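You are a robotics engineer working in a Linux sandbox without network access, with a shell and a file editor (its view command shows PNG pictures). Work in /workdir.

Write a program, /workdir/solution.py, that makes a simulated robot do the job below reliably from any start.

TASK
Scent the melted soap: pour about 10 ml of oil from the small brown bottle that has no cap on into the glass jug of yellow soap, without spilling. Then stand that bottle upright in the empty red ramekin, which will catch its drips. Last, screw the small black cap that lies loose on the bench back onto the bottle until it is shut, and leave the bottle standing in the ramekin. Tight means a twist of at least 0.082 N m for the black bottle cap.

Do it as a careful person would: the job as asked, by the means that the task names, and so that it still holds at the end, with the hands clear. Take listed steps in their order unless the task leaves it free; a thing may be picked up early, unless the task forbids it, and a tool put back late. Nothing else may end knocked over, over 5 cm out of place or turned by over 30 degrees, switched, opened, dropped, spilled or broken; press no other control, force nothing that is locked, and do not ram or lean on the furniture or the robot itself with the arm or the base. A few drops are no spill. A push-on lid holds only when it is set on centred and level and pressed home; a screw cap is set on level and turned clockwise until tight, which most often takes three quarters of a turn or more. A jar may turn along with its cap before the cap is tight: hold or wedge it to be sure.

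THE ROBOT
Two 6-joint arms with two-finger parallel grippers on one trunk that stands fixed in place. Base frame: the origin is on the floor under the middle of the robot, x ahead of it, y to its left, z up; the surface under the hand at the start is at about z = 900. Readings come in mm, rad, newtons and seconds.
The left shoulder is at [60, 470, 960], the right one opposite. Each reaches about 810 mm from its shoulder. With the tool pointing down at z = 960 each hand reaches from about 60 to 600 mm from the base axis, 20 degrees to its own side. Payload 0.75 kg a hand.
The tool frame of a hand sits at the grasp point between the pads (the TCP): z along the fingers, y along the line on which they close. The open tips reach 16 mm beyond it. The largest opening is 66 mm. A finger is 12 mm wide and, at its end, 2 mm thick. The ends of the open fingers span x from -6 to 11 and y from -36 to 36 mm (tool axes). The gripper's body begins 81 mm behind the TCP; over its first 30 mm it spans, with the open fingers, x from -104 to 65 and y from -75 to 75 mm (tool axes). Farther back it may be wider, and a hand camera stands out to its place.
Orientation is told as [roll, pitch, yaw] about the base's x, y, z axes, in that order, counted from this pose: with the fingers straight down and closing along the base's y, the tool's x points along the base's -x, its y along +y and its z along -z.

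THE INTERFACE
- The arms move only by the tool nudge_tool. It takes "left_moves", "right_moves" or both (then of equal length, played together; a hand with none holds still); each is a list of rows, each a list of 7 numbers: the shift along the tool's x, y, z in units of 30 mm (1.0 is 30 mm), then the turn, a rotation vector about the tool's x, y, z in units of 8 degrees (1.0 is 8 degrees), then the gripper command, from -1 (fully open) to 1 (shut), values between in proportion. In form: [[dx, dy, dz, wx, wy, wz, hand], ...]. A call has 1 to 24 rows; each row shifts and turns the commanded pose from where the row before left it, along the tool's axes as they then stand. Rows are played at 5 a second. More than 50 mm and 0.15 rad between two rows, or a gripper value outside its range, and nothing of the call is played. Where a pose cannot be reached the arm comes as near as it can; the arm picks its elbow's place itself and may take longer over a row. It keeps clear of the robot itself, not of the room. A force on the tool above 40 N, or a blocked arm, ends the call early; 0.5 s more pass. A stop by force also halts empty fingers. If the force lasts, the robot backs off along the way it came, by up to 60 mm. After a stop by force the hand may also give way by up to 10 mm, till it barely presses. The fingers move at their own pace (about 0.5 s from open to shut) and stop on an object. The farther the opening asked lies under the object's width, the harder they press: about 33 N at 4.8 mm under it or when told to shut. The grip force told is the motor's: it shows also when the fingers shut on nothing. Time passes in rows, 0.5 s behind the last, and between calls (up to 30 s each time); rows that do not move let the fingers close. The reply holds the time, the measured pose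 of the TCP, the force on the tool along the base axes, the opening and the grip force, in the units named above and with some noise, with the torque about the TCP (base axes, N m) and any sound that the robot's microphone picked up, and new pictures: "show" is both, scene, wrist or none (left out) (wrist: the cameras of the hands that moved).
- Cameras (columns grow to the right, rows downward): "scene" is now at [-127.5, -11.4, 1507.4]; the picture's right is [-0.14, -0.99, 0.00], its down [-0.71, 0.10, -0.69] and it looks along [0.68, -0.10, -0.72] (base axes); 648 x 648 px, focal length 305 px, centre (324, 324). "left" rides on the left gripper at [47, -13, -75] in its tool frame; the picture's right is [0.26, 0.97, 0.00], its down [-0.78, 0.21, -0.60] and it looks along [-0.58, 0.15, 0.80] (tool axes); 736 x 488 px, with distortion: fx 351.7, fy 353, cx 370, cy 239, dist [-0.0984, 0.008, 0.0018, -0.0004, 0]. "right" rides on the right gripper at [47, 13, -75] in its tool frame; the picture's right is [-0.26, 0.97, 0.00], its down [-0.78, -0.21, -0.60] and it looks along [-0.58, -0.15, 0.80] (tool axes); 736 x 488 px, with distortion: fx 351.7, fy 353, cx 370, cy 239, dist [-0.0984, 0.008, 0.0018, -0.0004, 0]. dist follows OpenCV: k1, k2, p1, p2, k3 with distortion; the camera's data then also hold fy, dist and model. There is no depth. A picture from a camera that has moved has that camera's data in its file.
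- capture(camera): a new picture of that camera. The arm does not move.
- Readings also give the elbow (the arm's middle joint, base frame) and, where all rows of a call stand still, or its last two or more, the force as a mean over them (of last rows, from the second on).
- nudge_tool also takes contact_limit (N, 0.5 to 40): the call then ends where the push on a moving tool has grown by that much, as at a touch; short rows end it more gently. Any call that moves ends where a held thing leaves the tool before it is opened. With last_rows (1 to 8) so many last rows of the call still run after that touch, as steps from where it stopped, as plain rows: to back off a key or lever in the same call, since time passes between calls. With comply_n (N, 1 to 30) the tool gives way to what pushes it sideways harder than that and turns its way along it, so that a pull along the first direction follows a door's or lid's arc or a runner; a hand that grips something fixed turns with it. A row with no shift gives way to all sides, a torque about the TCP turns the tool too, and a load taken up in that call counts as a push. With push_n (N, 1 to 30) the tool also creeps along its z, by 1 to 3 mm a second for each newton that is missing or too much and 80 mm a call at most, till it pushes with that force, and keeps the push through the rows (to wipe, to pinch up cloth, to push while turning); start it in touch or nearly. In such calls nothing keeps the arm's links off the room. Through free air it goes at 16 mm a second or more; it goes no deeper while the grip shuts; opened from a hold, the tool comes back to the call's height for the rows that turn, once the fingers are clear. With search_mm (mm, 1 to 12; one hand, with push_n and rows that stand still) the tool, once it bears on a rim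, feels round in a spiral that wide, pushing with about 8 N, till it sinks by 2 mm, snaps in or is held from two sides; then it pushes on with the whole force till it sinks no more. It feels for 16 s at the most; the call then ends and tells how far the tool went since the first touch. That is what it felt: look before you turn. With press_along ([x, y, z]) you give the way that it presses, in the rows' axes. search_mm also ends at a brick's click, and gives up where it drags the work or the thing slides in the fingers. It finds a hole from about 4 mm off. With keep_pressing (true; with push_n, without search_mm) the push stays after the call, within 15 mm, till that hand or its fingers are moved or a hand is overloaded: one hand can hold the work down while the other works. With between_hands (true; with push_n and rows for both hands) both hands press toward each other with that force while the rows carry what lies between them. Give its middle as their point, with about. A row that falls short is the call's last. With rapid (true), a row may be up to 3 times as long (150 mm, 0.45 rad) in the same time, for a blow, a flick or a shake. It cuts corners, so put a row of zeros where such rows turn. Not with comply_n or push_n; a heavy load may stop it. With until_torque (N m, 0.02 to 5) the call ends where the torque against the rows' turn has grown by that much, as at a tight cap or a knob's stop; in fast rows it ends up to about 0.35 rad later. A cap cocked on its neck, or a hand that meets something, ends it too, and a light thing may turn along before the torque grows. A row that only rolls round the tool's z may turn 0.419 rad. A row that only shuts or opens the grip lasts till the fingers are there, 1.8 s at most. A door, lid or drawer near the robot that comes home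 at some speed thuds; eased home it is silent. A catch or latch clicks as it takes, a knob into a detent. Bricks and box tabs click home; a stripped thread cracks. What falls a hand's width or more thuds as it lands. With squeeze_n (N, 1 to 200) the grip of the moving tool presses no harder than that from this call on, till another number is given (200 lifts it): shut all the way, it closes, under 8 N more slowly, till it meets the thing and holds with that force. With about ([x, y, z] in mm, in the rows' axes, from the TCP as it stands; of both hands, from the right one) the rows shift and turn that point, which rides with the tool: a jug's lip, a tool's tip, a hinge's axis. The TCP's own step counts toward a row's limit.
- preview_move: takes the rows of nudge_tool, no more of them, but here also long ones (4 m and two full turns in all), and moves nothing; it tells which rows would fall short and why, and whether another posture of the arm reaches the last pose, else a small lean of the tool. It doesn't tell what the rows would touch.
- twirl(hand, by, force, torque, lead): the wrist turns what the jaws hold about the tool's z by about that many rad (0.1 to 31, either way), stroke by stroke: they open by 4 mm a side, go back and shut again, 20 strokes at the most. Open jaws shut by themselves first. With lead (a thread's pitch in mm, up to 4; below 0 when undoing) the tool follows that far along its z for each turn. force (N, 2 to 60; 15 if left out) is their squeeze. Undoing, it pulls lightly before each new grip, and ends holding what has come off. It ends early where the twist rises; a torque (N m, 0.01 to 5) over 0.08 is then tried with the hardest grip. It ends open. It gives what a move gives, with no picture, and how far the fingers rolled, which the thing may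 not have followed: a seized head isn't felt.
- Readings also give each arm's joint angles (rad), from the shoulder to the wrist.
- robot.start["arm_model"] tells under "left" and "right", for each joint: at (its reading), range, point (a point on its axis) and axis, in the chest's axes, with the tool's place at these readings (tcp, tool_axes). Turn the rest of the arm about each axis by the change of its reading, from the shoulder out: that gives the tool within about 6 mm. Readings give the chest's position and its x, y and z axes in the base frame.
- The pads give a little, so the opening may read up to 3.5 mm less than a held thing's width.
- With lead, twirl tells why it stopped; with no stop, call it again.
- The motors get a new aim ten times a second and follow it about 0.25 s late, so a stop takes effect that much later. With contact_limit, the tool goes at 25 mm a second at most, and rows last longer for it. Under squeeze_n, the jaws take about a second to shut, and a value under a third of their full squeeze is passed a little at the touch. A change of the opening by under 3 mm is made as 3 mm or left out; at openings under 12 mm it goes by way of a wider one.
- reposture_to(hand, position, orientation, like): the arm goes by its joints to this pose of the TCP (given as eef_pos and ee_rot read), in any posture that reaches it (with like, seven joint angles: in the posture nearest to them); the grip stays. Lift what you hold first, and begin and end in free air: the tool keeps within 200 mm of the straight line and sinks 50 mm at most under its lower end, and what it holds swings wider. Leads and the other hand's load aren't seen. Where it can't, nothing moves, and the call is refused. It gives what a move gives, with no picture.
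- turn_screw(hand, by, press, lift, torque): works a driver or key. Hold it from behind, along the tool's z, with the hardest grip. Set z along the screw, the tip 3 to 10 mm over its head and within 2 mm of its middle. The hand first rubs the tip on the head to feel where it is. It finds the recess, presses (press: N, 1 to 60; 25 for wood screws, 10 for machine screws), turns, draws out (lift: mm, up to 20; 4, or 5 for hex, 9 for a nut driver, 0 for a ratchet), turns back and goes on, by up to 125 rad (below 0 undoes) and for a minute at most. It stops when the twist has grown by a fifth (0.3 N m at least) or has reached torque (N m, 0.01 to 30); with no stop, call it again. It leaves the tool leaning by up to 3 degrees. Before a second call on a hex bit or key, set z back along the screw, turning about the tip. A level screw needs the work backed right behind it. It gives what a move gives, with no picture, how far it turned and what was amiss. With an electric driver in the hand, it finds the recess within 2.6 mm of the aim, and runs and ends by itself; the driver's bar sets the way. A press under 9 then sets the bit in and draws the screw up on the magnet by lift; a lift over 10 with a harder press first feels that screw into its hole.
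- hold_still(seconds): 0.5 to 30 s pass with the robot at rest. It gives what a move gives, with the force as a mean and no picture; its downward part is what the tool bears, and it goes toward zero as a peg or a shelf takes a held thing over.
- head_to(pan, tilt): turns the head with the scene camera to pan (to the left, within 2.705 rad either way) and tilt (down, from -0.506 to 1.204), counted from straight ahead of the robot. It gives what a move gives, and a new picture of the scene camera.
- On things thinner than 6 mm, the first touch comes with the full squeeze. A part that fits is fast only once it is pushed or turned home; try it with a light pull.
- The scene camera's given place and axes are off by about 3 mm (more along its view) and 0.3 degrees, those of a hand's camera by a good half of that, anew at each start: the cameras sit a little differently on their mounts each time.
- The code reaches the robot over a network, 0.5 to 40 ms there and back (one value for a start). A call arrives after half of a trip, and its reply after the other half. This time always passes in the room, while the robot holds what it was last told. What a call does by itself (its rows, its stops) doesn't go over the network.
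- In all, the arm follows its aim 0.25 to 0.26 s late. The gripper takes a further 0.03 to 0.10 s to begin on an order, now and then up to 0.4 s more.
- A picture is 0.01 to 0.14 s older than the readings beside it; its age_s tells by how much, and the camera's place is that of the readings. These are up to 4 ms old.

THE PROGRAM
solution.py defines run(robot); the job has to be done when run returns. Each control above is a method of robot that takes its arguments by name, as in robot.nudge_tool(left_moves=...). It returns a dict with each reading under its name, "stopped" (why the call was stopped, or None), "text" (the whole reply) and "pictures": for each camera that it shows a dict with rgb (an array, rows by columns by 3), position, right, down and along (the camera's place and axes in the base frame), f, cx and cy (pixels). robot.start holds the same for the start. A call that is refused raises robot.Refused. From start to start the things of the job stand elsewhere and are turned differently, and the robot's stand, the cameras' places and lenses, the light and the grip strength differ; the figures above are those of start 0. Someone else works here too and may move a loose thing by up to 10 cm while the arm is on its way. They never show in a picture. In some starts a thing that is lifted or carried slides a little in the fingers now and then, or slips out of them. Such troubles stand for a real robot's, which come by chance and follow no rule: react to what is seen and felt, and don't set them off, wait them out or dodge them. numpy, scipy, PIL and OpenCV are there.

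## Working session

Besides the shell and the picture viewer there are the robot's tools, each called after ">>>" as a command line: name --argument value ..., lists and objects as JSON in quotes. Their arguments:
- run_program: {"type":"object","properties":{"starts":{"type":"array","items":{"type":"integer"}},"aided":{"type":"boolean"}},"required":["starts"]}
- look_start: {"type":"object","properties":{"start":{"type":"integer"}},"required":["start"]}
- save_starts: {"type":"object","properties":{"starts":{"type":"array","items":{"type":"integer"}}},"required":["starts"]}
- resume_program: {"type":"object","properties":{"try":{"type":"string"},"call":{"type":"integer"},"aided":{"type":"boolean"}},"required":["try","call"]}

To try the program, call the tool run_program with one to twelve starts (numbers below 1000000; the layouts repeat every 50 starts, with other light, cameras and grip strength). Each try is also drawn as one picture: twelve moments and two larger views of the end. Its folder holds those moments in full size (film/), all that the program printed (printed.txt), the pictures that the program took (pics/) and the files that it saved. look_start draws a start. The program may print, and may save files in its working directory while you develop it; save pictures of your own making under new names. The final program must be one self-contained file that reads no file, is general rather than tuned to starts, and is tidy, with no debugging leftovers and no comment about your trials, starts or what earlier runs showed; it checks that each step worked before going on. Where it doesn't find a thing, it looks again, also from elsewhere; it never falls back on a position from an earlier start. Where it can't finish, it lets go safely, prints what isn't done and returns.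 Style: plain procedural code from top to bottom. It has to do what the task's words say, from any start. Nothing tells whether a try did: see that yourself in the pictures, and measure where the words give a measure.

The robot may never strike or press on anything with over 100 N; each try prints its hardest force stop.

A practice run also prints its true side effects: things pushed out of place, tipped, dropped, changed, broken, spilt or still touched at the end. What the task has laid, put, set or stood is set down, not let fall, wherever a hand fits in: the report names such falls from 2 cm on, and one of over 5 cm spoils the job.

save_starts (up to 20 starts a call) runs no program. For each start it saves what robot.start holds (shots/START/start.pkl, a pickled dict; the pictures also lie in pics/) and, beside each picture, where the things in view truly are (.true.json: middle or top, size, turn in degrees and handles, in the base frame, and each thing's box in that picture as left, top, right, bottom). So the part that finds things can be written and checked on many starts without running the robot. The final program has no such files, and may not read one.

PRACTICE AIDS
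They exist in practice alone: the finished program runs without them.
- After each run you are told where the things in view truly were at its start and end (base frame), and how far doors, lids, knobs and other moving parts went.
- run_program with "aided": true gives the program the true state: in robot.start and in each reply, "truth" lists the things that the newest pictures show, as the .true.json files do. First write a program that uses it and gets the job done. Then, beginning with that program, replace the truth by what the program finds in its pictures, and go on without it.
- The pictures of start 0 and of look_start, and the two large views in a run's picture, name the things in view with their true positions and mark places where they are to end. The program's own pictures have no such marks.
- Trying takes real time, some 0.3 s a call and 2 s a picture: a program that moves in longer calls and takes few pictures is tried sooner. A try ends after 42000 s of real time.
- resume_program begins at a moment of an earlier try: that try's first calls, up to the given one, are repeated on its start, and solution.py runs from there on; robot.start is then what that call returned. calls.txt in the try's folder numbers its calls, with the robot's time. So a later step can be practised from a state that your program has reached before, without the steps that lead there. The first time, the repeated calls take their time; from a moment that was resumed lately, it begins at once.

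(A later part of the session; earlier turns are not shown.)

```bash
cd /workdir && cat src/b_move.py
```

```text
# ---------------------------------------------------------------- moving
# A pose is [x, y, z, tilt, roll, lean]. The tool always faces away from its own shoulder, which
# keeps the wrist from flipping: tilt raises the fingers from straight down toward level, lean
# swings them to the left and roll turns the tool about them.

SHOULDER = {"left": np.array([60.0, 470.0, 960.0]), "right": np.array([60.0, -470.0, 960.0])}
UPPER_ARM, FOREARM, HAND = 306.0, 300.0, 200.0
STRETCH, FULL_STRETCH = 570.0, 590.0
FINGERS_DOWN = np.diag([-1.0, 1.0, -1.0])
WIDEST = 66.0

state = {}
arms = {}


def outward(hand, point):
    return unit(flat(point[:3] - SHOULDER[hand]))


def bearing(hand, point):
    out = outward(hand, point)
    return np.degrees(np.arctan2(out[1], out[0]))


def tool_axes(hand, pose):
    facing = Rotation.from_euler("ZYX", [bearing(hand, pose), -pose[3], pose[5]], degrees=True)
    return facing.as_matrix() @ FINGERS_DOWN @ Rotation.from_euler("z", pose[4], degrees=True).as_matrix()


def reading(hand, name):
    return state["readings"][hand + "_" + name]


def tool_frame(hand):
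    axes = Rotation.from_euler("xyz", reading(hand, "ee_rot")).as_matrix() @ FINGERS_DOWN
    return np.array(reading(hand, "eef_pos"), float), axes


def measured(hand):
    point, axes = tool_frame(hand)
    local = Rotation.from_euler("z", -bearing(hand, point), degrees=True).as_matrix() @ axes @ FINGERS_DOWN
    tilt, lean, roll = Rotation.from_matrix(local).as_euler("YXZ", degrees=True)
    return np.r_[point, -tilt, -roll, lean]


def wrist(hand, point, tilt):
    """The wrist's distance out from the shoulder and height above it."""
    tilt = np.radians(tilt)
    return apart(point, SHOULDER[hand]) - HAND * np.sin(tilt), point[2] - SHOULDER[hand][2] + HAND * np.cos(tilt)


def in_reach(hand, point, tilt, stretch=STRETCH):
    return np.hypot(*wrist(hand, point, tilt)) <= stretch


def least_tilt(hand, point, lowest, highest):
    """The steepest tool within these tilts that reaches the point, or None."""
    return next((tilt for tilt in np.arange(lowest, highest + 0.5) if in_reach(hand, point, tilt)), None)


def joints(hand, pose):
    """Waist, shoulder, elbow and wrist angle for a pose."""
    out, up = wrist(hand, pose, pose[3])
    span, line = min(np.hypot(out, up), UPPER_ARM + FOREARM - 1), np.arctan2(out, up)
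    upper = line - np.arccos((UPPER_ARM ** 2 + span ** 2 - FOREARM ** 2) / (2 * UPPER_ARM * span))
    fore = line + np.arccos((FOREARM ** 2 + span ** 2 - UPPER_ARM ** 2) / (2 * FOREARM * span))
    return np.array([np.radians(bearing(hand, pose)), upper, fore - upper, np.pi - np.radians(pose[3]) - fore])


def with_joints(hand, pose, angles):
    links = np.cumsum(angles[1:])
    out, up = np.array([np.sin(links), np.cos(links)]) @ [UPPER_ARM, FOREARM, HAND]
    point = SHOULDER[hand] + [out * np.cos(angles[0]), out * np.sin(angles[0]), up]
    return np.r_[point, 180 - np.degrees(links[2]), pose[4:]]


def joint_lag(hand, pose, way):
    """How far each joint comes to rest short of its command after moving that way (+1 or -1)."""
    load = (apart(pose, SHOULDER[hand]) - 150 * np.sin(np.radians(pose[3])) - 500) / 100
    sag = np.array([0, -19 - 7 * load, 0.5, -4])
    friction = np.array([2.8, 20 + 4 * load, 7, 4])
    return (sag + way * friction) / 1000


def take_readings(reply):
    state.update(readings=reply, scene=reply["pictures"].get("scene"))
    return reply


def resync(hand):
    """Takes the command to be where an unloaded arm would have it."""
    arm, pose = arms[hand], measured(hand)
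    arm["bias"] = np.zeros(4)
    arm["sent"] = with_joints(hand, pose, joints(hand, pose) + joint_lag(hand, pose, arm["way"]))


def wait(seconds):
    take_readings(state["robot"].hold_still(seconds=seconds))


def rows_through(hand, poses):
    """The rows of one call that lead through these poses, each with the number of poses that it leaves behind."""
    arm, rows, passed = arms[hand], [], []
    for number, pose in enumerate(poses):
        start, change = arm["sent"], pose - arm["sent"]
        count = int(max(np.linalg.norm(change[:3]) / 45, (np.linalg.norm(change[3:])
                        + abs(bearing(hand, pose) - bearing(hand, start))) / 8.4)) + 1
        for k in range(1, min(count, 24 - len(rows)) + 1):
            target, axes = start + change * k / count, tool_axes(hand, arm["sent"])
            turn = Rotation.from_matrix(axes.T @ tool_axes(hand, target)).as_rotvec(degrees=True)
            rows.append(np.r_[axes.T @ (target - arm["sent"])[:3] / 30, turn / 8, arm["grip"]].tolist())
            passed.append(number + (k == count))
            arm["sent"] = target
    return rows, passed


def play(hand, poses):
    """Commands one hand through these poses; it is a miss if it is stopped. With the arm stretched out,
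    the joints' friction alone can stop it by force, so it then goes on for as long as it gets ahead."""
    arm, stuck = arms[hand], 0
    while poses:
        before, (rows, passed) = measured(hand), rows_through(hand, poses)
        reply = take_readings(state["robot"].nudge_tool(**{hand + "_moves": rows}))
        pose = measured(hand)
        if reply["stopped"]:
            arm["sent"], row = pose, re.search(r"row (\d+)", reply["stopped"])
            stuck += 1 if np.linalg.norm(pose - before) > 3 else 5
            if not row or "force" not in reply["stopped"] or in_reach(hand, pose, pose[3], 520) or stuck > 9:
                arm.update(aim=pose.copy(), bias=np.zeros(4))
                raise Miss(reply["stopped"])
            poses = poses[min(([0] + passed)[int(row[1]) - 1], len(poses) - 1):]
        else:
            poses = poses[passed[-1]:]
            if "out of reach" in reply["text"] and not poses:
                resync(hand)


def go(hand, point=None, tilt=None, roll=None, lean=None, step=28.0, turn=6.0, free=True):
    """Moves the TCP along a straight line, leading each joint by its friction.
    step and turn are per row; free says that the tool ends in free air."""
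    arm, start = arms[hand], measured(hand)
    start[4:] = arm["sent"][4:]
    aim = arm["aim"].copy()
    for place, value in ((slice(0, 3), point), (3, tilt), (4, roll), (5, lean)):
        if value is not None:
            aim[place] = value
    change = aim - start
    swing = np.linalg.norm(change[3:]) + abs(bearing(hand, aim) - bearing(hand, start))
    count = int(max(np.linalg.norm(change[:3]) / step, swing / turn)) + 1
    path = [start + change * k / count for k in range(count + 1)]
    angles = [joints(hand, pose) for pose in path]
    poses, anchor, way = [], angles[0], arm["way"]
    for k in range(1, count + 1):
        moves = np.abs(angles[k] - anchor) > 0.0015
        way = np.where(moves, np.sign(angles[k] - anchor), way)
        anchor = np.where(moves, angles[k], anchor)
        for i in (0, 1) if k == 1 and (way != arm["way"]).any() else (k,):
            poses.append(with_joints(hand, path[i], angles[i] + joint_lag(hand, path[i], way) + arm["bias"]))
    arm["aim"], arm["way"] = aim, way
    play(hand, poses + poses[-1:])
    pose = measured(hand)
    if free and np.linalg.norm((pose - aim)[:3]) < 25:
        lag = joints(hand, arm["sent"]) - joints(hand, pose)
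        arm["bias"] = np.clip(lag - joint_lag(hand, pose, way), -0.04, 0.04)


def shift(hand, by, **options):
    return go(hand, measured(hand)[:3] + by, **options)


def settle(hand, within=1.0, tries=3):
    """Repeats the last move's end until the tool is that close to it."""
    for _ in range(tries):
        error = arms[hand]["aim"] - measured(hand)
        if np.linalg.norm(error[:3]) < within and abs(error[3]) < 0.8 * within:
            return
        go(hand)


def send_joints(hand, angles):
    """Commands these joint angles. A joint whose command stays the same is held still by its friction."""
    arm = arms[hand]
    play(hand, [with_joints(hand, arm["sent"], angles)] * 2)
    arm["aim"][:4] = measured(hand)[:4]


def trim(hand, by, tries=4):
    """A fine shift across the fingers, made with the waist and the wrist alone."""
    arm, goal = arms[hand], measured(hand)[:3] + by
    for _ in range(tries):
        pose = measured(hand)
        across = tool_axes(hand, np.r_[pose[:4], 0, 0]).T @ (goal - pose[:3])
        miss = np.array([across[1], 0, 0, across[0]])
        miss[np.abs(miss) < 0.3] = 0
        if not miss.any():
            return
        way = np.where(miss, np.sign(miss), arm["way"])
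        slack = 0.55 * (joint_lag(hand, pose, way) - joint_lag(hand, pose, arm["way"]))
        arm["way"] = way
        send_joints(hand, joints(hand, arm["sent"]) + slack + miss / [apart(pose, SHOULDER[hand]), 1, 1, HAND])


def sink(hand, depth):
    """Lowers the tool with the shoulder alone, or presses with about 1 N for each mm that is blocked.
    Gives how far the tool went down."""
    arm, pose = arms[hand], measured(hand)
    arm["way"][1] = np.sign(depth)
    angles = joints(hand, arm["sent"])
    angles[1] = (joints(hand, pose) + joint_lag(hand, pose, arm["way"]) + arm["bias"])[1]
    send_joints(hand, angles + [0, depth / apart(pose, SHOULDER[hand]), 0, 0])
    return pose[2] - measured(hand)[2]


def lower(hand, most):
    """Lowers the tool till it is blocked (True) or has gone down that far (False)."""
    floor = measured(hand)[2] - most
    while measured(hand)[2] > floor:
        if sink(hand, 6) < 1.5 and sink(hand, 10) < 1.5:
            return True
    return False


def hover_at(hand, low, high):
    """Brings the tool to between these heights with the shoulder alone."""
    arm = arms[hand]
    for _ in range(9):
        pose, way = measured(hand), arm["way"].copy()
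        if low < pose[2] < high:
            return
        way[1] = 1 if pose[2] > low else -1
        slack = 0.5 * (joint_lag(hand, pose, way) - joint_lag(hand, pose, arm["way"]))
        arm["way"] = way
        send_joints(hand, joints(hand, arm["sent"]) + slack + [0, 0.007 * way[1], 0, 0])


def relax(hand):
    """Ends every push, so that the tool stays where it is when it lets go."""
    arm, pose = arms[hand], measured(hand)
    arm["way"] = np.zeros(4)
    send_joints(hand, joints(hand, pose) + joint_lag(hand, pose, arm["way"]) + arm["bias"])


def twist(hand):
    """The torque against a clockwise turn of the fingers, in N m."""
    return -float(tool_frame(hand)[1][:, 2] @ reading(hand, "wrist_torque"))


def roll_to(hand, roll):
    """Turns the tool about its fingers and nothing else."""
    arm = arms[hand]
    arm["aim"][4] = roll
    play(hand, [np.r_[arm["sent"][:4], roll, arm["sent"][5]]] * 2)


def set_gap(hand, gap):
    """Opens or shuts the fingers; gives the gap that they come to."""
    arms[hand]["grip"] = 1 - 2 * gap / WIDEST
    play(hand, [arms[hand]["sent"]] * 3)
    return reading(hand, "finger_gap")


def begin(robot):
    state.clear()
    state.update(robot=robot, places={}, poured=0.0)
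    take_readings(robot.start)
    for hand in SHOULDER:
        arms[hand] = dict(sent=measured(hand), aim=measured(hand), way=np.zeros(4), bias=np.zeros(4),
                          grip=-1.0, holds=None, gap=WIDEST, offset=np.zeros(3), slant=np.zeros(2))


def rise(hand):
    """Up and a little back, to above everything on the bench."""
    pose = measured(hand)
    if pose[2] < 1050:
        back = outward(hand, pose) * (pose[3] > 15)
        for by, tilt, step in ((30 * UP - 20 * back, pose[3], 10),
                               ((1070 - pose[2]) * UP - 70 * back, min(pose[3], 55), 24)):
            above = pose[:3] + by
            while not in_reach(hand, above, tilt, FULL_STRETCH):
                above -= 3 * outward(hand, above)
            go(hand, above, tilt, step=step)


def park(hand, tilt=15):
    """Up and out to the hand's own side, clear of the bench and of the scene camera's view."""
    rise(hand)
    rest = np.array([300.0, SHOULDER[hand][1], 1150.0])
    if apart(measured(hand), rest) > 60:
        go(hand, rest, tilt, 0, 0, step=38, turn=7.5)


def hand_picture(hand):
    """A picture of the hand's camera with its own fingers marked as blocked."""
    camera = dict(state["robot"].capture(camera=hand)["pictures"][hand])
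    point, axes = tool_frame(hand)
    for sign in (-1, 1):
        tip, root = (np.array([(x, sign * (reading(hand, "finger_gap") / 2 + y), z)
                               for x in (-width, width) for y in thickness])
                     for z, width, thickness in ((16.5, 6.5, (0.5, 3.5)), (-52, 29, (5, 26))))
        block(camera, point + np.concatenate(np.linspace(tip, root, 6)) @ axes.T)
    return camera


def plumb(hand, point):
    """The true vertical as it lies in this hand's readings."""
    out = outward(hand, point)
    return unit(UP + np.radians(arms[hand]["slant"]) @ np.array([out, np.cross(UP, out)]))


def sight(hand, thing, foot, side, depth=None, axis=None, camera=None, least=0.45, free_tilt=4.0):
    """Looks for the thing near foot with the hand's camera; None if it is not there."""
    axis = plumb(hand, foot) if axis is None else axis
    seen = find_near(camera or hand_picture(hand), thing, foot, axis, side, depth or side, free_tilt)
    return seen if seen["score"] > least and seen["share"] > 0.75 * least else None


def note_slant(hand, seen, trust=0.6):
    """A standing thing shows how the true vertical lies in this hand's readings."""
    out = outward(hand, seen["foot"])
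    slant = np.degrees([seen["axis"] @ out, seen["axis"] @ np.cross(UP, out)])
    arms[hand]["slant"] = trust * slant + (1 - trust) * arms[hand]["slant"]


def level(hand, tilt):
    """Tilt, roll and lean that truly give this tilt, with the fingers closing level."""
    forward, sideways = arms[hand]["slant"]
    if tilt < 15:
        return tilt - forward, 0.0, -sideways
    return tilt - forward, -sideways / np.sin(np.radians(tilt)), 0.0
```

```bash
cd /workdir && sed -n 1,370p src/c_job.py
```

```text
# ---------------------------------------------------------------- finding, holding and letting go

RAMEKIN_FLOOR, RAMEKIN_TOP, RAMEKIN_WALL = 8.0, 46.0, 42.0
BOTTLE_HEIGHT, GRIP_HEIGHT, JUG_TOP = 78.6, 44.0, 109.0
BOTTLE_GAP, CAP_GAP = 31.0, 21.3
# For the scene camera: outline, least score, and the radius that the thing takes up on the bench.
ON_BENCH = {"open bottle": (BOTTLE, 0.8, 20), "jug": (JUG, 0.65, 100),
            "ramekin": (RAMEKIN, 0.68, 60), "loose cap": (CAP, 0.86, 30)}


def need(result, otherwise):
    if not result:
        raise Miss(otherwise)
    return result


def scene_picture():
    if state["scene"] is None:
        state["scene"] = state["robot"].capture(camera="scene")["pictures"]["scene"]
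    return state["scene"]


def on_arc(hand, distance, angle):
    """The spot on the bench at that distance from the shoulder and that angle toward the other arm."""
    angle = np.radians(angle if hand == "right" else -angle)
    return np.r_[SHOULDER[hand][:2] + distance * np.array([np.cos(angle), np.sin(angle)]), BENCH]


def views():
    """Pictures of the bench: as things stand, then with open hands parked and the head turned, then from the hands."""
    yield scene_picture()
    free_hands = [hand for hand in ("right", "left") if arms[hand]["grip"] < 1]
    for hand in free_hands:
        park(hand)
    pan, tilt = state["robot"].start["head pan, tilt"]
    for swing in (0, -0.3, 0.3, 0):
        take_readings(state["robot"].head_to(pan=pan + swing, tilt=tilt))
        yield scene_picture()
    for hand in free_hands:
        for angle in (10, 35):
            go(hand, on_arc(hand, 450, angle) + 200 * UP, 15, 0, 0)
            camera = hand_picture(hand)
            park(hand)
            yield camera


def locate(name):
    """Where the thing stands, from the first view that shows it."""
    thing, least, _ = ON_BENCH[name]
    for camera in views():
        score, foot = find_on_bench(camera, thing)
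        if score > least:
            state["places"][name] = foot
            return foot
    raise GiveUp("the " + name + " is not seen standing anywhere on the bench")


def glance(name):
    """The thing's last known place, brought up to date if the scene camera sees it as things stand."""
    thing, least, _ = ON_BENCH[name]
    area = (state["places"][name], (60, 60)) if name in state["places"] else ()
    score, foot = find_on_bench(scene_picture(), thing, *area)
    if score > least:
        state["places"][name] = foot
    return state["places"].get(name)


def room_at(spot, name=None):
    """How far the things other than the named one are from that spot."""
    return min([110] + [apart(spot, place) - ON_BENCH[other][2]
                        for other, place in state["places"].items() if other != name])


def free_spot(hand, distance, angle, name=None):
    """The spot on that arc and near that angle which has most room for the named thing."""
    spots = [on_arc(hand, distance, angle + aside) for aside in (0, 4, -4, 8, -8, 12, -12, 16, -16)]
    return max(spots, key=lambda spot: room_at(spot, name))


def in_tool(hand, seen):
    point, axes = tool_frame(hand)
    return dict(foot=axes.T @ (seen["foot"] - point), axis=axes.T @ seen["axis"])


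def in_base(hand, held):
    point, axes = tool_frame(hand)
    return dict(foot=point + axes @ held["foot"], axis=axes @ held["axis"])


def carried_foot(hand):
    return in_base(hand, arms[hand]["holds"])["foot"]


def carrying_tilt(hand):
    """The tool's tilt at which what it carries is upright."""
    axis = arms[hand]["holds"]["axis"]
    return np.degrees(np.arctan2(-axis[0], -axis[2]))


def block_round(camera, thing, radius, low, high):
    """Blocks what a cylinder on the thing's axis covers."""
    across = unit(np.cross(thing["axis"], thing["foot"] - camera["position"]))
    angle = np.linspace(0, 2 * np.pi, 24)[:, None]
    ring = thing["foot"] + radius * (np.cos(angle) * across + np.sin(angle) * np.cross(thing["axis"], across))
    block(camera, np.r_[ring + low * thing["axis"], ring + high * thing["axis"]])


def sight_held(hand, thing, held, camera=None):
    """Where the thing now lies in the fingers, since it may slide; None if it is not seen there.
    The search widens for as long as the outline fits poorly."""
    was, camera, best = in_base(hand, held), camera or hand_picture(hand), None
    for side, free_tilt in ((0, 3), (6, 4), (16, 15)):
        seen = sight(hand, thing, was["foot"], side, axis=was["axis"], camera=camera, least=0.5, free_tilt=free_tilt)
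        if seen and (not best or seen["share"] > best["share"] + 0.1):
            best = seen
        if best and best["share"] > 0.75:
            break
    return best and in_tool(hand, best)


def slid(held, before, height):
    """How far a thing's point at that height has moved in the fingers."""
    return np.linalg.norm(held["foot"] - before["foot"] + height * (held["axis"] - before["axis"]))


def lift(hand, thing, seen, gap):
    """Shuts the fingers on the thing, lifts it and checks that it came along without sliding."""
    arm, held = arms[hand], in_tool(hand, seen)
    arm["gap"] = set_gap(hand, 0)
    need(abs(arm["gap"] - gap) < 2.5, "the fingers did not shut on it")
    arm["holds"] = held
    shift(hand, 13 * UP, step=7)
    need(firm_grip(hand), "it did not stay in the fingers")
    arm["holds"] = sight_held(hand, thing, held) or held
    if (held["foot"] - arm["holds"]["foot"]) @ held["axis"] > 4:
        let_down(hand)
        raise Miss("it slid in the fingers")


def firm_grip(hand):
    """Whether the fingers are as far apart as when they took hold."""
    return abs(reading(hand, "finger_gap") - arms[hand]["gap"]) < 3


def withdraw(hand):
    """Takes the hand up and away. It lets go first, unless it carries something."""
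    arm = arms[hand]
    if arm["grip"] == 1 and not arm["holds"]:
        relax(hand)
        set_gap(hand, max(reading(hand, "finger_gap") + 13, 18))
    park(hand, max(carrying_tilt(hand) if arm["holds"] else 0, 15))


def let_down(hand):
    """Feels for the bench with a thing that has slid in the fingers, and lets go of it there."""
    under = carried_foot(hand) - arms[hand]["offset"]
    if under[2] > BENCH + 50 and (room_at(under) < 25 or not 330 < under[0] < 490):
        rise(hand)
        shift(hand, flat(free_spot(hand, 500, 40) - carried_foot(hand)))
    shift(hand, min(0, BENCH + 45 - carried_foot(hand)[2]) * UP, step=20)
    lower(hand, 70)
    arms[hand]["holds"] = None
    withdraw(hand)


def clear_hands():
    """Takes both hands away. Of what they carry, they keep only what lies firmly in the fingers."""
    wait(0.5)
    for hand in ("right", "left"):
        if reading(hand, "finger_gap") < 8:
            arms[hand]["holds"] = None
        if arms[hand]["holds"] and measured(hand)[3] > 40 and abs(measured(hand)[4]) > 25:
            roll_to(hand, 0)
        if arms[hand]["holds"] and not firm_grip(hand):
            let_down(hand)
        withdraw(hand)


def put_down(hand, foot):
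    """Sets what the hand carries down on foot, coming from above, and lets go."""
    go(hand, None, *level(hand, carrying_tilt(hand)))
    for _ in range(3):
        if apart(foot, carried_foot(hand)) > 4:
            way = foot - carried_foot(hand)
            shift(hand, flat(way) + min(0, way[2] + 130) * UP, step=20)
    shift(hand, foot + 11 * UP - carried_foot(hand), step=12)
    need(lower(hand, 30), "nothing was felt under what the hand carries")
    need(carried_foot(hand)[2] < foot[2] + 18, "what the hand carries met something on its way down")
    arms[hand]["holds"] = None
    withdraw(hand)


def persist(step, *args):
    """Does a step; after a miss it takes the hands away and begins that step anew."""
    for tries_left in (3, 2, 1, 0):
        try:
            return step(*args)
        except Miss as miss:
            print('   !miss', step.__name__, miss)
            if not tries_left:
                raise GiveUp(str(miss))
            clear_hands()


# ---------------------------------------------------------------- the bottle and the oil

DOSE = 10.0
TIP_STEP = 1.4
ML_PER_DEGREE = 1.05


def take_bottle():
    """Picks the bottle up with the hand that is nearer to it and to the jug. Gives that hand."""
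    jug, place = state["places"]["jug"], locate("open bottle")
    hand = min(arms, key=lambda side: max(apart(jug, SHOULDER[side]) - 50, apart(place, SHOULDER[side])))
    tilt, out = least_tilt(hand, place + GRIP_HEIGHT * UP, 47, 62) or 62, outward(hand, place)
    foot = place + arms[hand]["offset"]
    set_gap(hand, WIDEST)
    go(hand, foot - 105 * out + 150 * UP, *level(hand, tilt))
    go(hand, foot - 105 * out + 105 * UP)
    seen = need(sight(hand, BOTTLE, foot, 44, 32, least=0.6), "the bottle is not where it was seen")
    place = glance("open bottle")
    for back, height, side in ((56, 72, 24), (24, 52, 12), (3, GRIP_HEIGHT, 6)):
        note_slant(hand, seen)
        go(hand, seen["foot"] + height * seen["axis"] - back * out, *level(hand, tilt), step=16)
        if height == GRIP_HEIGHT:
            settle(hand, 1.5, 2)
        seen = need(sight(hand, BOTTLE, seen["foot"], side), "the bottle was lost from sight")
    arms[hand]["offset"] = seen["foot"] - place
    del state["places"]["open bottle"]
    lift(hand, BOTTLE, seen, BOTTLE_GAP)
    return hand


def bottle_hand():
    """The hand that carries the bottle; it is picked up first if neither does."""
    return next((hand for hand in arms if arms[hand]["holds"]), None) or persist(take_bottle)


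def held_bottle(hand, slack, camera=None):
    """Looks how the upright bottle lies in the fingers now.
    If it has slid by more than slack, it is set down to be gripped anew."""
    arm = arms[hand]
    need(firm_grip(hand), "the bottle slipped in the fingers")
    held = sight_held(hand, BOTTLE, arm["holds"], camera)
    arm["holds"] = held or arm["holds"]
    if not held or -held["foot"] @ held["axis"] > GRIP_HEIGHT + slack or not 36 < carrying_tilt(hand) < 75:
        let_down(hand)
        raise Miss("the bottle slid in the fingers")
    return held


def mouth_of(bottle):
    return bottle["foot"] + BOTTLE_HEIGHT * bottle["axis"]


def bottle_tilt(hand, pose):
    return np.degrees(np.arccos(tool_axes(hand, pose) @ arms[hand]["holds"]["axis"] @ plumb(hand, pose)))


def roll_for(hand, pose, tilt):
    """The roll that tilts the bottle so far, with the camera coming out on top."""
    rolls = np.arange(0.0, 166.0) * (1 if hand == "right" else -1)
    tilts = [bottle_tilt(hand, np.r_[pose[:4], roll, pose[5]]) for roll in rolls]
    return np.interp(tilt, np.maximum.accumulate(tilts), rolls)


def tip_to(hand, tilt):
    roll_to(hand, roll_for(hand, measured(hand), tilt))


def pouring_pose(hand, jug):
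    """The pose in which the tipped bottle lies over the jug, its mouth short of the middle.
    The steeper the tool, the farther the oil falls from the lower finger."""
    held, foot = arms[hand]["holds"], jug + arms[hand]["offset"]
    easy = [(tilt, 16, STRETCH) for tilt in np.arange(max(58, 107 - carrying_tilt(hand)), 70, 2)]
    for tilt, short, stretch in easy + [(70, 24, STRETCH), (74, 28, STRETCH), (78, 32, FULL_STRETCH)]:
        pose = np.r_[foot + (JUG_TOP + 55) * UP, level(hand, tilt)[0], 0, 0]
        pose[4] = roll_for(hand, pose, 85)
        pose[:3] -= flat(tool_axes(hand, pose) @ (mouth_of(held) + 8 * held["axis"])) + short * outward(hand, foot)
        if in_reach(hand, pose, pose[3], stretch):
            return pose
    raise GiveUp("the jug is out of reach")


def over_jug():
    """Brings the bottle over the jug, half tipped, and checks that the jug is still there. Gives the hand."""
    jug = locate("jug")
    hand = bottle_hand()
    held, pose = arms[hand]["holds"], pouring_pose(hand, jug)
    rise(hand)
    held_bottle(hand, 8)
    go(hand, pose[:3] + 25 * UP - 70 * outward(hand, pose), pose[3])
    go(hand, pose[:3] + 15 * UP - 8 * outward(hand, pose), step=16)
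    held_bottle(hand, 8)
    go(hand, pose[:3], roll=roll_for(hand, pose, 55))
    _, now = find_on_bench(scene_picture(), JUG, jug, (90, 90))
    need(apart(now, jug) < 20, "the jug is not where it was seen")
    arms[hand]["holds"] = need(sight_held(hand, BOTTLE, arms[hand]["holds"]), "the bottle is not seen in the fingers")
    need(slid(arms[hand]["holds"], held, BOTTLE_HEIGHT) < 12, "the bottle slid in the fingers")
    return hand


def follow_slide(hand, camera=None):
    """Keeps track of a tipped bottle that slides in the fingers."""
    arm = arms[hand]
    held = need(firm_grip(hand) and sight_held(hand, BOTTLE, arm["holds"], camera), "the bottle slipped over the jug")
    if max(slid(held, arm["holds"], height) for height in (0, BOTTLE_HEIGHT)) > 3:
        arm["holds"] = held


def oil_runs(hand):
    """Whether drops fall: only then do pictures of a still hand differ under the bottle's mouth.
    Edges in the background are left out, since they flicker with the least tremor."""
    pictures = []
    for pause in (0, 0.15, 0.3):
        time.sleep(pause)
        pictures.append(hand_picture(hand))
    follow_slide(hand, pictures[0])
    camera, bottle = pictures[-1], in_base(hand, arms[hand]["holds"])
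    block_round(camera, bottle, 17.2, 0, 53)
    block_round(camera, bottle, 9.2, 50, BOTTLE_HEIGHT - 0.3)
    below = dict(camera, blocked=np.zeros_like(camera["blocked"]))
    block_round(below, dict(foot=bottle["foot"] + (BOTTLE_HEIGHT - 3) * bottle["axis"], axis=-UP), 15, 0, 60)
    zone = (below["blocked"] > 0) & (camera["blocked"] == 0)
    need(zone.any(), "the bottle's mouth is hidden")
    images = [np.log(cv2.GaussianBlur(picture["rgb"].astype(np.float32), (0, 0), 1.5) + 20) for picture in pictures]
    images = np.array([image - np.median(image[zone], 0) for image in images])
    edges = cv2.morphologyEx(np.median(images, 0).mean(-1), cv2.MORPH_GRADIENT, np.ones((9, 9), np.uint8))
    print('   stir', state['robot'].n, round(bottle_tilt(hand, measured(hand)), 1), (np.ptp(images, axis=0).max(-1) - edges)[zone].max().round(3))
    return (np.ptp(images, axis=0).max(-1) - edges)[zone].max() > 0.045


def pour():
    """Tips the bottle in small steps till three of them have let drops fall, whatever its filling,
    then on by the angle that lets out the rest of the dose. A drop counts only if more of them follow."""
    before, wet = state["poured"], []
    if before > 0.8 * DOSE:
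        return
    hand = over_jug()
    for tilt in np.arange(72.0, 104.0, TIP_STEP):
        tip_to(hand, tilt)
        if 0 < len(wet) < 3 and tilt > wet[-1] + 4.5 * TIP_STEP:
            wet = []
        if oil_runs(hand):
            wet.append(tilt)
        if len(wet) >= 3:
            state["poured"] = before + (tilt - wet[2] + 3 * TIP_STEP) * ML_PER_DEGREE
        if state["poured"] >= DOSE:
            break
    else:
        raise GiveUp("too little oil was seen to leave the bottle")
    wait(6)
    print('   poured', wet[0], len(wet), bottle_tilt(hand, measured(hand)).round(1), measured(hand)[3].round(), hand_picture(hand) and tr('oil bottle'))
    tip_to(hand, 45)
    wait(2)
    roll_to(hand, 0)
    shift(hand, 15 * UP - 25 * outward(hand, measured(hand)), step=8)


def stand_bottle(slider):
    """Stands the bottle in the ramekin, a little toward the hand that will hold it there
    and away from the side on which the slider takes the wall."""
    hand = bottle_hand()
    rise(hand)
    parked = apart(measured(hand), SHOULDER[hand]) < 300
    if not in_reach(hand, glance("ramekin") + 110 * UP, carrying_tilt(hand)) or parked:
        withdraw(hand)
```

```bash
cd /workdir && sed -n 370,710p src/c_job.py; cat src/z_dbg.py src/p10.py off.py ed.py
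```

```text
        withdraw(hand)
        if hand != slider:
            bring_ramekin(slider)
        locate("ramekin")
    place = state["places"]["ramekin"]
    foot, out = place + arms[hand]["offset"], outward(hand, place)
    held_bottle(hand, 13)
    go(hand, foot - 45 * out + 150 * UP, *level(hand, carrying_tilt(hand)))
    for back, side in ((32, 36), (12, 12)):
        shift(hand, foot - back * out + 66 * UP - carried_foot(hand), step=16)
        camera = hand_picture(hand)
        block_round(camera, in_base(hand, held_bottle(hand, 18, camera)), 17.5, 0, BOTTLE_HEIGHT)
        seen = need(sight(hand, RAMEKIN_RIM, foot, side, 16, camera=camera, least=0.4, free_tilt=1),
                    "the ramekin is not where it was seen")
        foot = seen["foot"]
    foot = foot + 58 * flat(seen["axis"]) - 6 * outward("left", place) - 4 * pinch_side(slider, place)
    put_down(hand, foot + RAMEKIN_FLOOR * UP)
    need(stands_in_ramekin(BOTTLE_TOP), "the bottle is not seen standing in the ramekin")


def stands_in_ramekin(bottle):
    place = locate("ramekin")
    seen = find_near(scene_picture(), bottle, place + RAMEKIN_FLOOR * UP, UP, 26, 0, 0.5)
    return seen["score"] > 0.35 and seen["share"] > 0.65


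# ---------------------------------------------------------------- the ramekin
# The right hand turns the cap with its fingers straight down while the left one holds the bottle.
# They can do that only near the middle of the bench's edge, so the ramekin is slid there and back.

def pinch_side(hand, place):
    """Across the hand's way and toward the robot, where the gripper's body is clear of the jug."""
    return np.cross(UP, outward(hand, place)) * (1 if hand == "right" else -1)


def pinch_ramekin(hand, place, tilt):
    """Takes the ramekin by its wall. Gives its middle as this hand reads it."""
    out = outward(hand, place)
    foot = place + arms[hand]["offset"]
    set_gap(hand, 40)
    go(hand, foot - 95 * out + 160 * UP, *level(hand, tilt))
    go(hand, foot - 95 * out + 115 * UP)
    seen = need(sight(hand, RAMEKIN, foot, 44, 32), "the ramekin is not where it was seen")
    place = glance("ramekin")
    set_gap(hand, 19)
    for back, height, side in ((50, 42, 20), (14, 21, 10), (7, -1, None)):
        note_slant(hand, seen, 0.8)
        rim = seen["foot"] + RAMEKIN_TOP * seen["axis"]
        wall = rim + RAMEKIN_WALL * pinch_side(hand, rim + RAMEKIN_WALL * pinch_side(hand, rim))
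        go(hand, wall - back * outward(hand, wall) + height * UP, *level(hand, tilt), step=12, free=height > 0)
        if side:
            settle(hand, 3, 2)
            seen = need(sight(hand, RAMEKIN, seen["foot"], side), "the ramekin was lost from sight")
    need(measured(hand)[2] < rim[2] + 11, "a finger came down on the ramekin's rim")
    arms[hand]["offset"] = rim - RAMEKIN_TOP * UP - place
    need(1.5 < set_gap(hand, 0) < 11, "the fingers did not shut on the ramekin's wall")
    return rim


def slide_ramekin(hand, goal):
    """Slides the ramekin over the bench to the goal."""
    place = locate("ramekin")
    if apart(place, goal) < 20:
        return
    tilt = max(least_tilt(hand, spot + 50 * UP, 42, 65) or 65 for spot in (place, goal))
    middle = pinch_ramekin(hand, place, tilt)
    place = state["places"]["ramekin"]
    state.setdefault("home", place)
    pinch = wall = measured(hand)[:3]
    for _ in range(3):
        turned = Rotation.from_euler("z", bearing(hand, wall) - bearing(hand, pinch), degrees=True)
        wall = middle + goal - place + turned.apply(pinch - middle)
    go(hand, wall, step=12, free=False)
    lower(hand, 15)
    withdraw(hand)
    need(apart(locate("ramekin"), goal) < 20, "the ramekin did not come along")


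def bring_ramekin(hand):
    """Slides the ramekin to where both hands can work on the bottle, unless it stands there."""
    place = locate("ramekin")
    if not 440 < apart(place, SHOULDER["right"]) < 508 or apart(place, SHOULDER["left"]) > 730:
        locate("loose cap")
        persist(slide_ramekin, hand, free_spot("right", 483, 51, "ramekin"))


# ---------------------------------------------------------------- the cap

THREAD_PITCH = 2.6
LIP_ROUNDING = 1.6
TIGHT = 0.16


def pick_up_cap(hand, place, tilt):
    """Grips the cap by its upper half and lifts it."""
    foot, out = place + arms[hand]["offset"], outward(hand, place)
    back, up = -np.sin(np.radians(tilt)) * out, np.cos(np.radians(tilt))
    set_gap(hand, 46)
    go(hand, foot + 70 * (back + up * UP) + 70 * UP - 30 * out, max(tilt, 10), 0, 0)
    go(hand, foot + 65 * (back + up * UP) + 10 * UP - 10 * out, *level(hand, tilt))
    seen = need(sight(hand, CAP, foot, 44, 24, least=0.7), "the cap is not where it was seen")
    place = glance("loose cap")
    for distance, side in ((36, 16), (22, 8), (12, 4)):
        point = seen["foot"] + (10 + distance * up) * seen["axis"] + distance * back
        go(hand, point, *level(hand, tilt), step=distance / 2.4)
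        if distance < 20:
            settle(hand)
            relax(hand)
        seen = need(sight(hand, CAP, seen["foot"], side), "the cap was lost from sight")
        if distance > 20:
            note_slant(hand, seen)
    arms[hand]["offset"] = seen["foot"] + 22 * flat(seen["axis"]) - place
    del state["places"]["loose cap"]
    lift(hand, CAP, seen, CAP_GAP)


def fetch_cap(hand):
    """Moves the cap nearer if fingers that point straight down do not reach it."""
    if not arms[hand]["holds"]:
        place = locate("loose cap")
        if apart(place, SHOULDER[hand]) < 535:
            return
        pick_up_cap(hand, place, least_tilt(hand, place + 25 * UP, 25, 55) or 55)
    put_down(hand, free_spot(hand, 460, 28, "loose cap") + arms[hand]["offset"])


def steady_bottle(hand, place):
    """Grips the bottle just over the ramekin's rim, with the hand nearly level. Gives its pose in the tool."""
    out = outward(hand, place)
    foot = place + arms[hand]["offset"] + RAMEKIN_FLOOR * UP
    set_gap(hand, 54)
    go(hand, foot - 120 * out + 150 * UP, *level(hand, 55))
    go(hand, foot - 90 * out + 90 * UP)
    seen = need(sight(hand, BOTTLE_TOP, foot, 36, 24, least=0.6), "the bottle is not seen standing in the ramekin")
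    for back, height, tilt, thing, side in ((60, 68, 70, BOTTLE_TOP, 28), (27, 58, 80, BOTTLE_TOP, 16),
                                            (9, 53, 80, NECK_FROM_BELOW, 8)):
        note_slant(hand, seen)
        go(hand, seen["foot"] + height * seen["axis"] - back * out, *level(hand, tilt), step=12)
        seen = need(sight(hand, thing, seen["foot"], side, least=0.55), "the bottle was lost from sight")
    trim(hand, seen["foot"] + 51.5 * seen["axis"] - back * out - measured(hand)[:3], 3)
    need(abs(set_gap(hand, 0) - BOTTLE_GAP) < 2.5, "the fingers did not shut on the standing bottle")
    seen = sight(hand, NECK_FROM_BELOW, seen["foot"], 12, 8, seen["axis"], least=0.6)
    return in_tool(hand, need(seen, "the bottle's neck is not seen"))


def bring_cap(hand, place, roll):
    """Brings the carried cap over the bottle's mouth by the hand's own camera."""
    foot = place + arms[hand]["offset"] + RAMEKIN_FLOOR * UP
    go(hand, SHOULDER[hand] + 450 * outward(hand, measured(hand)) + 100 * UP, roll=roll, turn=7.5)
    go(hand, foot + 146 * UP - 8 * tool_frame(hand)[1][:, 0])
    need(firm_grip(hand), "the cap slipped out of the fingers")
    arms[hand]["holds"] = sight_held(hand, CAP, arms[hand]["holds"]) or arms[hand]["holds"]
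    for gap, side in ((28, 36), (15, 8)):
        seen = need(sight(hand, BOTTLE_FROM_ABOVE, foot, side, 0.7 * side, least=0.5, free_tilt=0.5),
                    "the bottle is not seen from above")
        foot = seen["foot"]
        shift(hand, foot + (BOTTLE_HEIGHT + gap) * seen["axis"] - carried_foot(hand), step=10)


def sight_mouth(hand, holder, held):
    """The holder's camera sees the bottle's mouth and the opening of the cap over it. Gives where that puts
    the mouth in the readings of the cap's hand, and the line of sight, along which that is less sure."""
    for _ in range(3):
        camera, bottle = hand_picture(holder), in_base(holder, held)
        block_round(camera, bottle, 8.3, 60, BOTTLE_HEIGHT)
        line = unit(mouth_of(bottle) - camera["position"])
        mouth = mouth_of(bottle) + LIP_ROUNDING * (line - bottle["axis"])
        seen = sight(holder, CAP_OPENING, mouth + 12 * UP, 14, 24, bottle["axis"], camera, 0.9, 3)
        if seen:
            straighten = Rotation.from_rotvec(np.cross(plumb(holder, mouth), UP))
            return carried_foot(hand) + straighten.apply(mouth - seen["foot"]), straighten.apply(line)
        sink(hand, -6)
    raise Miss("the cap's opening is not seen over the neck")


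def set_cap_on(hand, holder, bottle):
    """Centres the cap over the neck and lets it sink on. Where it meets the rim instead,
    the height of that touch tells how far along the line of sight the mouth lies."""
    farther, roll = 0.0, arms[hand]["sent"][4]
    for along, across in ((0, 0), (0, 0), (1.5, 0), (-1.5, 0), (0, 1.2), (0, -1.2), (3, 0)):
        for _ in range(3):
            mouth, line = sight_mouth(hand, holder, bottle)
            mouth = mouth + farther * line
            miss = mouth + along * flat(line) + across * np.cross(UP, line) - carried_foot(hand)
            miss = flat(miss) + 0.07 * miss[2] * outward(hand, mouth)
            print('   hover', miss, round(carried_foot(hand)[2] - mouth[2], 1), rel())
            trim(hand, 0.9 * miss)
            if np.linalg.norm(miss) < 1.2:
                break
        need(lower(hand, carried_foot(hand)[2] - mouth[2] + 15), "the cap went past the neck")
        height = carried_foot(hand)[2] - mouth[2]
        print('   sunk', along, across, round(height, 1)); T()
        if height > -3:
            farther += height / line[2]
            mouth = mouth + height / line[2] * line
            sink(hand, 5)
            trim(hand, flat(mouth - carried_foot(hand)), 1)
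            roll_to(hand, roll + 30)
            print('   sunk wiggled', carried_foot(hand) - mouth)
        if carried_foot(hand)[2] < mouth[2] - 3:
            return
        sink(hand, -13)
        roll_to(hand, roll)
    raise Miss("the cap does not sink onto the neck")


def steady_twist(hand):
    """The twist as a mean of several readings."""
    twists = [twist(hand)]
    for _ in range(3):
        wait(0.5)
        twists.append(twist(hand))
    return np.mean(twists)


def regrip_cap(hand, point, roll):
    """Lets go of the cap on the neck, turns back and grips it again with the tool at that point."""
    for deeper in (0, 2, 3):
        set_gap(hand, 31)
        roll_to(hand, roll)
        hover_at(hand, point[2] - 4.5 - deeper / 2, point[2] + 1.5 - deeper)
        if apart(point, measured(hand)) > 1.2:
            trim(hand, flat(point - measured(hand)[:3]), 3)
        if measured(hand)[2] < point[2] + 3 and abs(set_gap(hand, 0) - CAP_GAP) < 2:
            return
    raise GiveUp("the fingers lost the cap on the neck")


def turn_cap(hand, roll):
    """Turns the cap to that roll; False if the fingers came off it."""
    try:
        roll_to(hand, roll)
    except Miss:
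        return False
    return reading(hand, "finger_gap") > CAP_GAP - 2


def screw_down(hand, middle, holder, bottle):
    """Turns the cap clockwise, in quarter turns about the middle roll, till the twist has grown by TIGHT
    and the holder's camera sees the cap down on the neck."""
    relax(hand)
    sink(hand, 6)
    roll, seat, turned, free = arms[hand]["sent"][4], measured(hand)[:3], 0.0, []
    arms[hand]["holds"] = None
    while turned < 900:
        if roll > middle + 40:
            if turned < 60:
                sink(hand, 0.1)
            roll = middle - 45
            regrip_cap(hand, seat - THREAD_PITCH * min(turned, 450) / 360 * UP, roll)
            print('   regrip', turned, (measured(hand)[:3] - seat).round(1), np.round(free[-6:], 2).tolist())
        step = 5 if len(free) > 3 and twist(hand) > np.median(free) + 0.05 else 15
        roll, turned = roll + step, turned + step
        if not turn_cap(hand, roll):
            roll = middle + 45
        elif len(free) > 3 and twist(hand) > np.median(free) + TIGHT - 0.04:
            firm = steady_twist(hand)
            print('   firm', turned, round(firm, 3), round(np.median(free), 3))
            if firm > np.median(free) + TIGHT:
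                roll_to(hand, roll - 1)
                set_gap(hand, 31)
                roll_to(hand, middle)
                if cap_height(holder, bottle) < 1.5 or turned > 360:
                    return
                roll = middle + 45
        else:
            free.append(twist(hand))
    raise GiveUp("the cap does not come tight")


def cap_height(holder, bottle):
    """How much higher than a shut one the cap stands, as the holder's camera sees it."""
    camera, bottle = hand_picture(holder), in_base(holder, bottle)
    heights = np.arange(-2.0, 8.0)
    shares = [find_near(camera, capped_bottle(proud), bottle["foot"], bottle["axis"], 6, 6)["share"]
              for proud in heights]
    print('   closed', heights[np.argmax(shares)], rel())
    return heights[np.argmax(shares)]


def cap_bottle(hand, holder, slider):
    """Screws the cap on while the holder steadies the bottle."""
    persist(fetch_cap, hand)
    bring_ramekin(slider)
    place = locate("ramekin")
    bottle = steady_bottle(holder, place)
    T(); keep((place, bottle))
    cap = locate("loose cap")
    need(apart(cap, SHOULDER[hand]) < 545, "the cap is out of reach")
    pick_up_cap(hand, cap, 0)
    roll = bearing(hand, place) - bearing(holder, place)
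    bring_cap(hand, place, roll)
    keep((place, bottle))
    set_cap_on(hand, holder, bottle)
    keep((place, bottle))
    screw_down(hand, roll, holder, bottle)
    withdraw(hand)
    withdraw(holder)


# ---------------------------------------------------------------- the job

def let_go():
    """Sets down whatever is still carried and takes both hands away."""
    try:
        clear_hands()
        for hand in arms:
            if arms[hand]["holds"]:
                let_down(hand)
    except (Miss, state["robot"].Refused) as trouble:
        print("The hands are not clear:", trouble)


def run(robot):
    begin(robot)
    to_do = ["pouring the oil", "standing the bottle in the ramekin", "screwing the cap on",
             "leaving the ramekin in its place with the bottle upright"]
    try:
        park("right")
        park("left")
        glance("loose cap")
        slider = "left" if apart(locate("ramekin"), SHOULDER["left"]) < 725 else "right"
        persist(pour)
        to_do.pop(0)
        keep(slider)
        persist(stand_bottle, slider)
        to_do.pop(0)
        T(); keep(slider)
        persist(cap_bottle, "right", "left", slider)
        to_do.pop(0)
        keep(slider)
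        if "home" in state:
            persist(slide_ramekin, slider, state["home"])
        T()
        need(stands_in_ramekin(capped_bottle(0)), "the shut bottle is not seen standing in the ramekin")
        print("Done: the soap is scented and the shut bottle stands in the ramekin.")
    except (GiveUp, Miss, robot.Refused) as trouble:
        let_go()
        print("Not done: " + "; ".join(to_do) + ". Reason: " + str(trouble))


# ======================= development wrapper (not part of the final program)
import pickle, traceback
np.set_printoptions(suppress=True,linewidth=220,precision=1)
LOG=[]; TRUTH={}; VERB=0
import builtins
_OUT=[]
def print(*a,end='\n'):
    _OUT.append(' '.join(map(str,a))+end)
    if a and str(a[0]).startswith(('GIVEUP','Not done','Done','   poured','   closed','   !')): builtins.print(' '.join(map(str,a))[:200])
class Spy:
    def __init__(s,r): s.r=r; s.start=r.start; s.Refused=r.Refused; s.n=0; s.note('start',{},r.start)
    def note(s,name,kw,r):
        for t in r.get('truth',[]):
            if t['centre'][0]<830 and t['name']!='soap mould': TRUTH[t['name']]=dict(t,n=s.n)
        LOG.append(dict(name=name,kw=kw,r={k:v for k,v in r.items() if k!='pictures'},cams={c:{k:v for k,v in p.items() if k!='rgb'} for c,p in r.get('pictures',{}).items()}))
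        for c,p in r.get('pictures',{}).items():
            if name!='start': cv2.imwrite(f'L{s.n:03d}_{c}.png',p['rgb'][...,::-1])
        ex=[x for x in r.get('text','').split('\n') if x and not x.startswith(('left_','right_','chest','head','clock','left joints','right joints','stops so'))]
        if ex and name not in('start','capture'): print(f'   !{s.n}',ex)
    def __getattr__(s,name):
        def f(**kw):
            r=getattr(s.r,name)(**kw); s.n+=1; s.note(name,kw,r); return r
        return f
def tr(name):
    for k,t in TRUTH.items():
        if name in k: return f"{name}@{t['n']} {np.array(t['centre'])} y{t['yaw']:.0f} t{t['tilt']} z{t['foot_top_z'][0]:.0f}"
def true(name):
    for k,t in TRUTH.items():
        if name in k: return t
def rel():
    if not true('bottle cap'): return ''
    b,c=true('oil bottle'),true('bottle cap'); return f"true {np.array(c['centre'])-b['centre']-[0,0,47.3]} t{b['tilt']}/{c['tilt']} dyaw{(c['yaw']-b['yaw']+180)%360-180:.0f}"
def rep(h):
    m=measured(h); F=np.array(reading(h,'force'))
    print(f"#{state['robot'].n} t={state['readings']['clock']:.0f} {h[0]} m={m} e={(m-arms[h]['aim'])[:5]} F={F.round()} tw={twist(h):.2f} g={reading(h,'finger_gap')}/{reading(h,'grip_force')}")
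_go,_set_gap,_find_near=go,set_gap,find_near
def go(h,*a,**k):
    r=_go(h,*a,**k)
    if VERB: rep(h)
    return r
def set_gap(h,*a,**k):
    r=_set_gap(h,*a,**k)
    if VERB: rep(h)
    return r
def _verbose(name):
    f=globals()[name]
    def g(h,*a,**k):
        r=f(h,*a,**k)
        if VERB: print('  ',name,*[np.round(x,1) for x in a],'->',r and round(r,2),end=' '); rep(h)
        return r
    globals()[name]=g
for _n in ('trim','sink','roll_to','relax'): _verbose(_n)
def T():
    scene_picture(); print('   TRUE',tr('oil bottle'),tr('ramekin'),tr('bottle cap'))
def overlay(camera,thing,foot,axis,img=None):
    if img is None:
        img=(255*(camera['rgb'][...,::-1]/255.)**.7).astype(np.uint8).copy()
        if 'blocked' in camera: img[camera['blocked']>0,0]+=40
    for p in project(camera,outline(camera,thing,foot,axis)[0]): img[int(np.clip(round(p[1]),0,img.shape[0]-1)),int(np.clip(round(p[0]),0,img.shape[1]-1))]=(0,255,0)
    return img
def find_near(camera,thing,foot,*a,**k):
    f=_find_near(camera,thing,foot,*a,**k); name=([n for n,v in globals().items() if v is thing and n.isupper()]+['CAPPED'])[0]; n=state['robot'].n
    if name=='CAPPED' and thing['profile'][-1][0]!=82.3: return f
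    print(f"   fit#{n} {name} sc={f['score']:.2f} sh={f['share']:.2f} foot={f['foot']} d={f['foot']-foot} ax={np.degrees(f['axis'][:2])}")
    LOG[-1].setdefault('fits',[]).append((name,foot,a,k,f))
    cv2.imwrite(f'F{n:03d}_{name}.jpg',overlay(camera,thing,f['foot'],f['axis']))
    return f
_fob=find_on_bench
def find_on_bench(camera,thing,*a):
    r=_fob(camera,thing,*a); name=[n for n,v in globals().items() if v is thing and n.isupper()][0]
    print(f"   scene#{state['robot'].n} {name} {r[0]:.2f} {r[1][:2]}"); return r
def keep(tag=None):
    LOG[-1]['state']=pickle.dumps((arms,{k:v for k,v in state.items() if k not in('robot','readings')},tag)); print('KEPT at',state['robot'].n)
def restore(robot):
    begin(robot); a,s,tag=pickle.loads(SAVED); arms.update(a); state.update(s); return tag
_main=globals().get('probe') or run
def run(robot):
    spy=Spy(robot)
    try: _main(spy)
    except (GiveUp,Miss) as e: print('GIVEUP',e)
    finally: open('out.txt','w').write(''.join(_OUT)); pickle.dump(LOG,open('log.pkl','wb'))
def probe(robot):
    begin(robot)
    for k,camera in enumerate(views()):
        if k>4:
            builtins.print(k,[(n[-3:],round(s,2),f[:2].round().astype(int).tolist()) for n in ON_BENCH for s,f in [find_on_bench(camera,ON_BENCH[n][0])] if s>ON_BENCH[n][1]-.15])
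# offline helpers: load the code base and replay pictures of a run
import pickle,sys
src=''.join(open(f'/workdir/src/{n}.py').read() for n in ('a_see','b_move','c_job'))
exec(src)
np.set_printoptions(suppress=True,linewidth=220,precision=1)
_L={}
def log(run):
    if run not in _L:
        import glob; d=sorted(glob.glob(f'/workdir/runs/{run}*'))[0]; _L[run]=(d,pickle.load(open(d+'/log.pkl','rb')))
    return _L[run]
class Fake:
    def __init__(s,run,n): s.run,s.n=run,n
    def capture(s,camera):
        d,L=log(s.run); c=dict(L[s.n]['cams'][camera]); c['rgb']=cv2.imread(f'{d}/L{s.n:03d}_{camera}.png')[...,::-1].copy()
        return dict(L[s.n]['r'],pictures={camera:c})
def at(run,n,hand=None):
    d,L=log(run); state['robot']=Fake(run,n)
    k=n
    while 'left_eef_pos' not in L[k]['r']: k-=1
    state['readings']=L[k]['r']
    hand=hand or list(L[n]['cams'])[0]
    return hand_picture(hand) if hand!='scene' else state['robot'].capture('scene')['pictures']['scene']
def truth(run,n,name):
    d,L=log(run)
    for k in range(n,-1,-1):
        for t in L[k]['r'].get('truth',[]):
            if name in t['name']: return t
def draw(cam,fits,box=None,scale=3,gamma=.6,text=''):
    img=(255*(cam['rgb'][...,::-1]/255.)**gamma).astype(np.uint8).copy()
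    if 'blocked' in cam: img[cam['blocked']>0,0]=np.minimum(img[cam['blocked']>0,0],200)+40
    if box is None or len(box)==2:
        t,f=fits[0]; c=project(cam,f['foot']+f['axis']*t['middle']).astype(int); w,h=box or (110,110)
        c=np.clip(c,(w,h),(img.shape[1]-w,img.shape[0]-h)); box=(c[0]-w,c[1]-h,c[0]+w,c[1]+h)
    img=cv2.resize(img[box[1]:box[3],box[0]:box[2]],None,fx=scale,fy=scale,interpolation=cv2.INTER_CUBIC)
    for (t,f),col in zip(fits,[(0,255,0),(0,255,255),(255,0,255)]):
        for p in (project(cam,outline(cam,t,f['foot'],f['axis'])[0])+.5-box[:2])*scale: cv2.circle(img,(int(p[0]),int(p[1])),1,col,-1)
    cv2.putText(img,text,(3,14),0,.5,(0,255,0),1)
    return img
def sheet(ims,cols):
    h=max(i.shape[0] for i in ims); w=max(i.shape[1] for i in ims); W=np.zeros((h*((len(ims)+cols-1)//cols),w*cols,3),np.uint8)
    for k,i in enumerate(ims): W[h*(k//cols):h*(k//cols)+i.shape[0],w*(k%cols):w*(k%cols)+i.shape[1]]=i
    cv2.imwrite('/workdir/m.png',W)
def say(f): return f"sc={f['score']:.2f} sh={f['share']:.2f} foot={f['foot']} ax={np.degrees(f['axis'][:2])}"
CAP_FROM_BELOW=CAP
CAPPED=capped_bottle(0)
class F:
    def __init__(s,p): s.p='/workdir/src/'+p+'.py'; s.t=open(s.p).read()
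    def rep(s,x,y):
        assert s.t.count(x)==1,(x,s.t.count(x)); s.t=s.t.replace(x,y); open(s.p,'w').write(s.t)
    def fn(s,name,y):
        import re
        i=s.t.index('def '+name+'('); m=re.search(r'\n\n\n|\Z',s.t[i:]); s.t=s.t[:i]+y.strip('\n')+('\n' if i+m.start()==len(s.t) else '')+s.t[i+m.start():]; open(s.p,'w').write(s.t)
```

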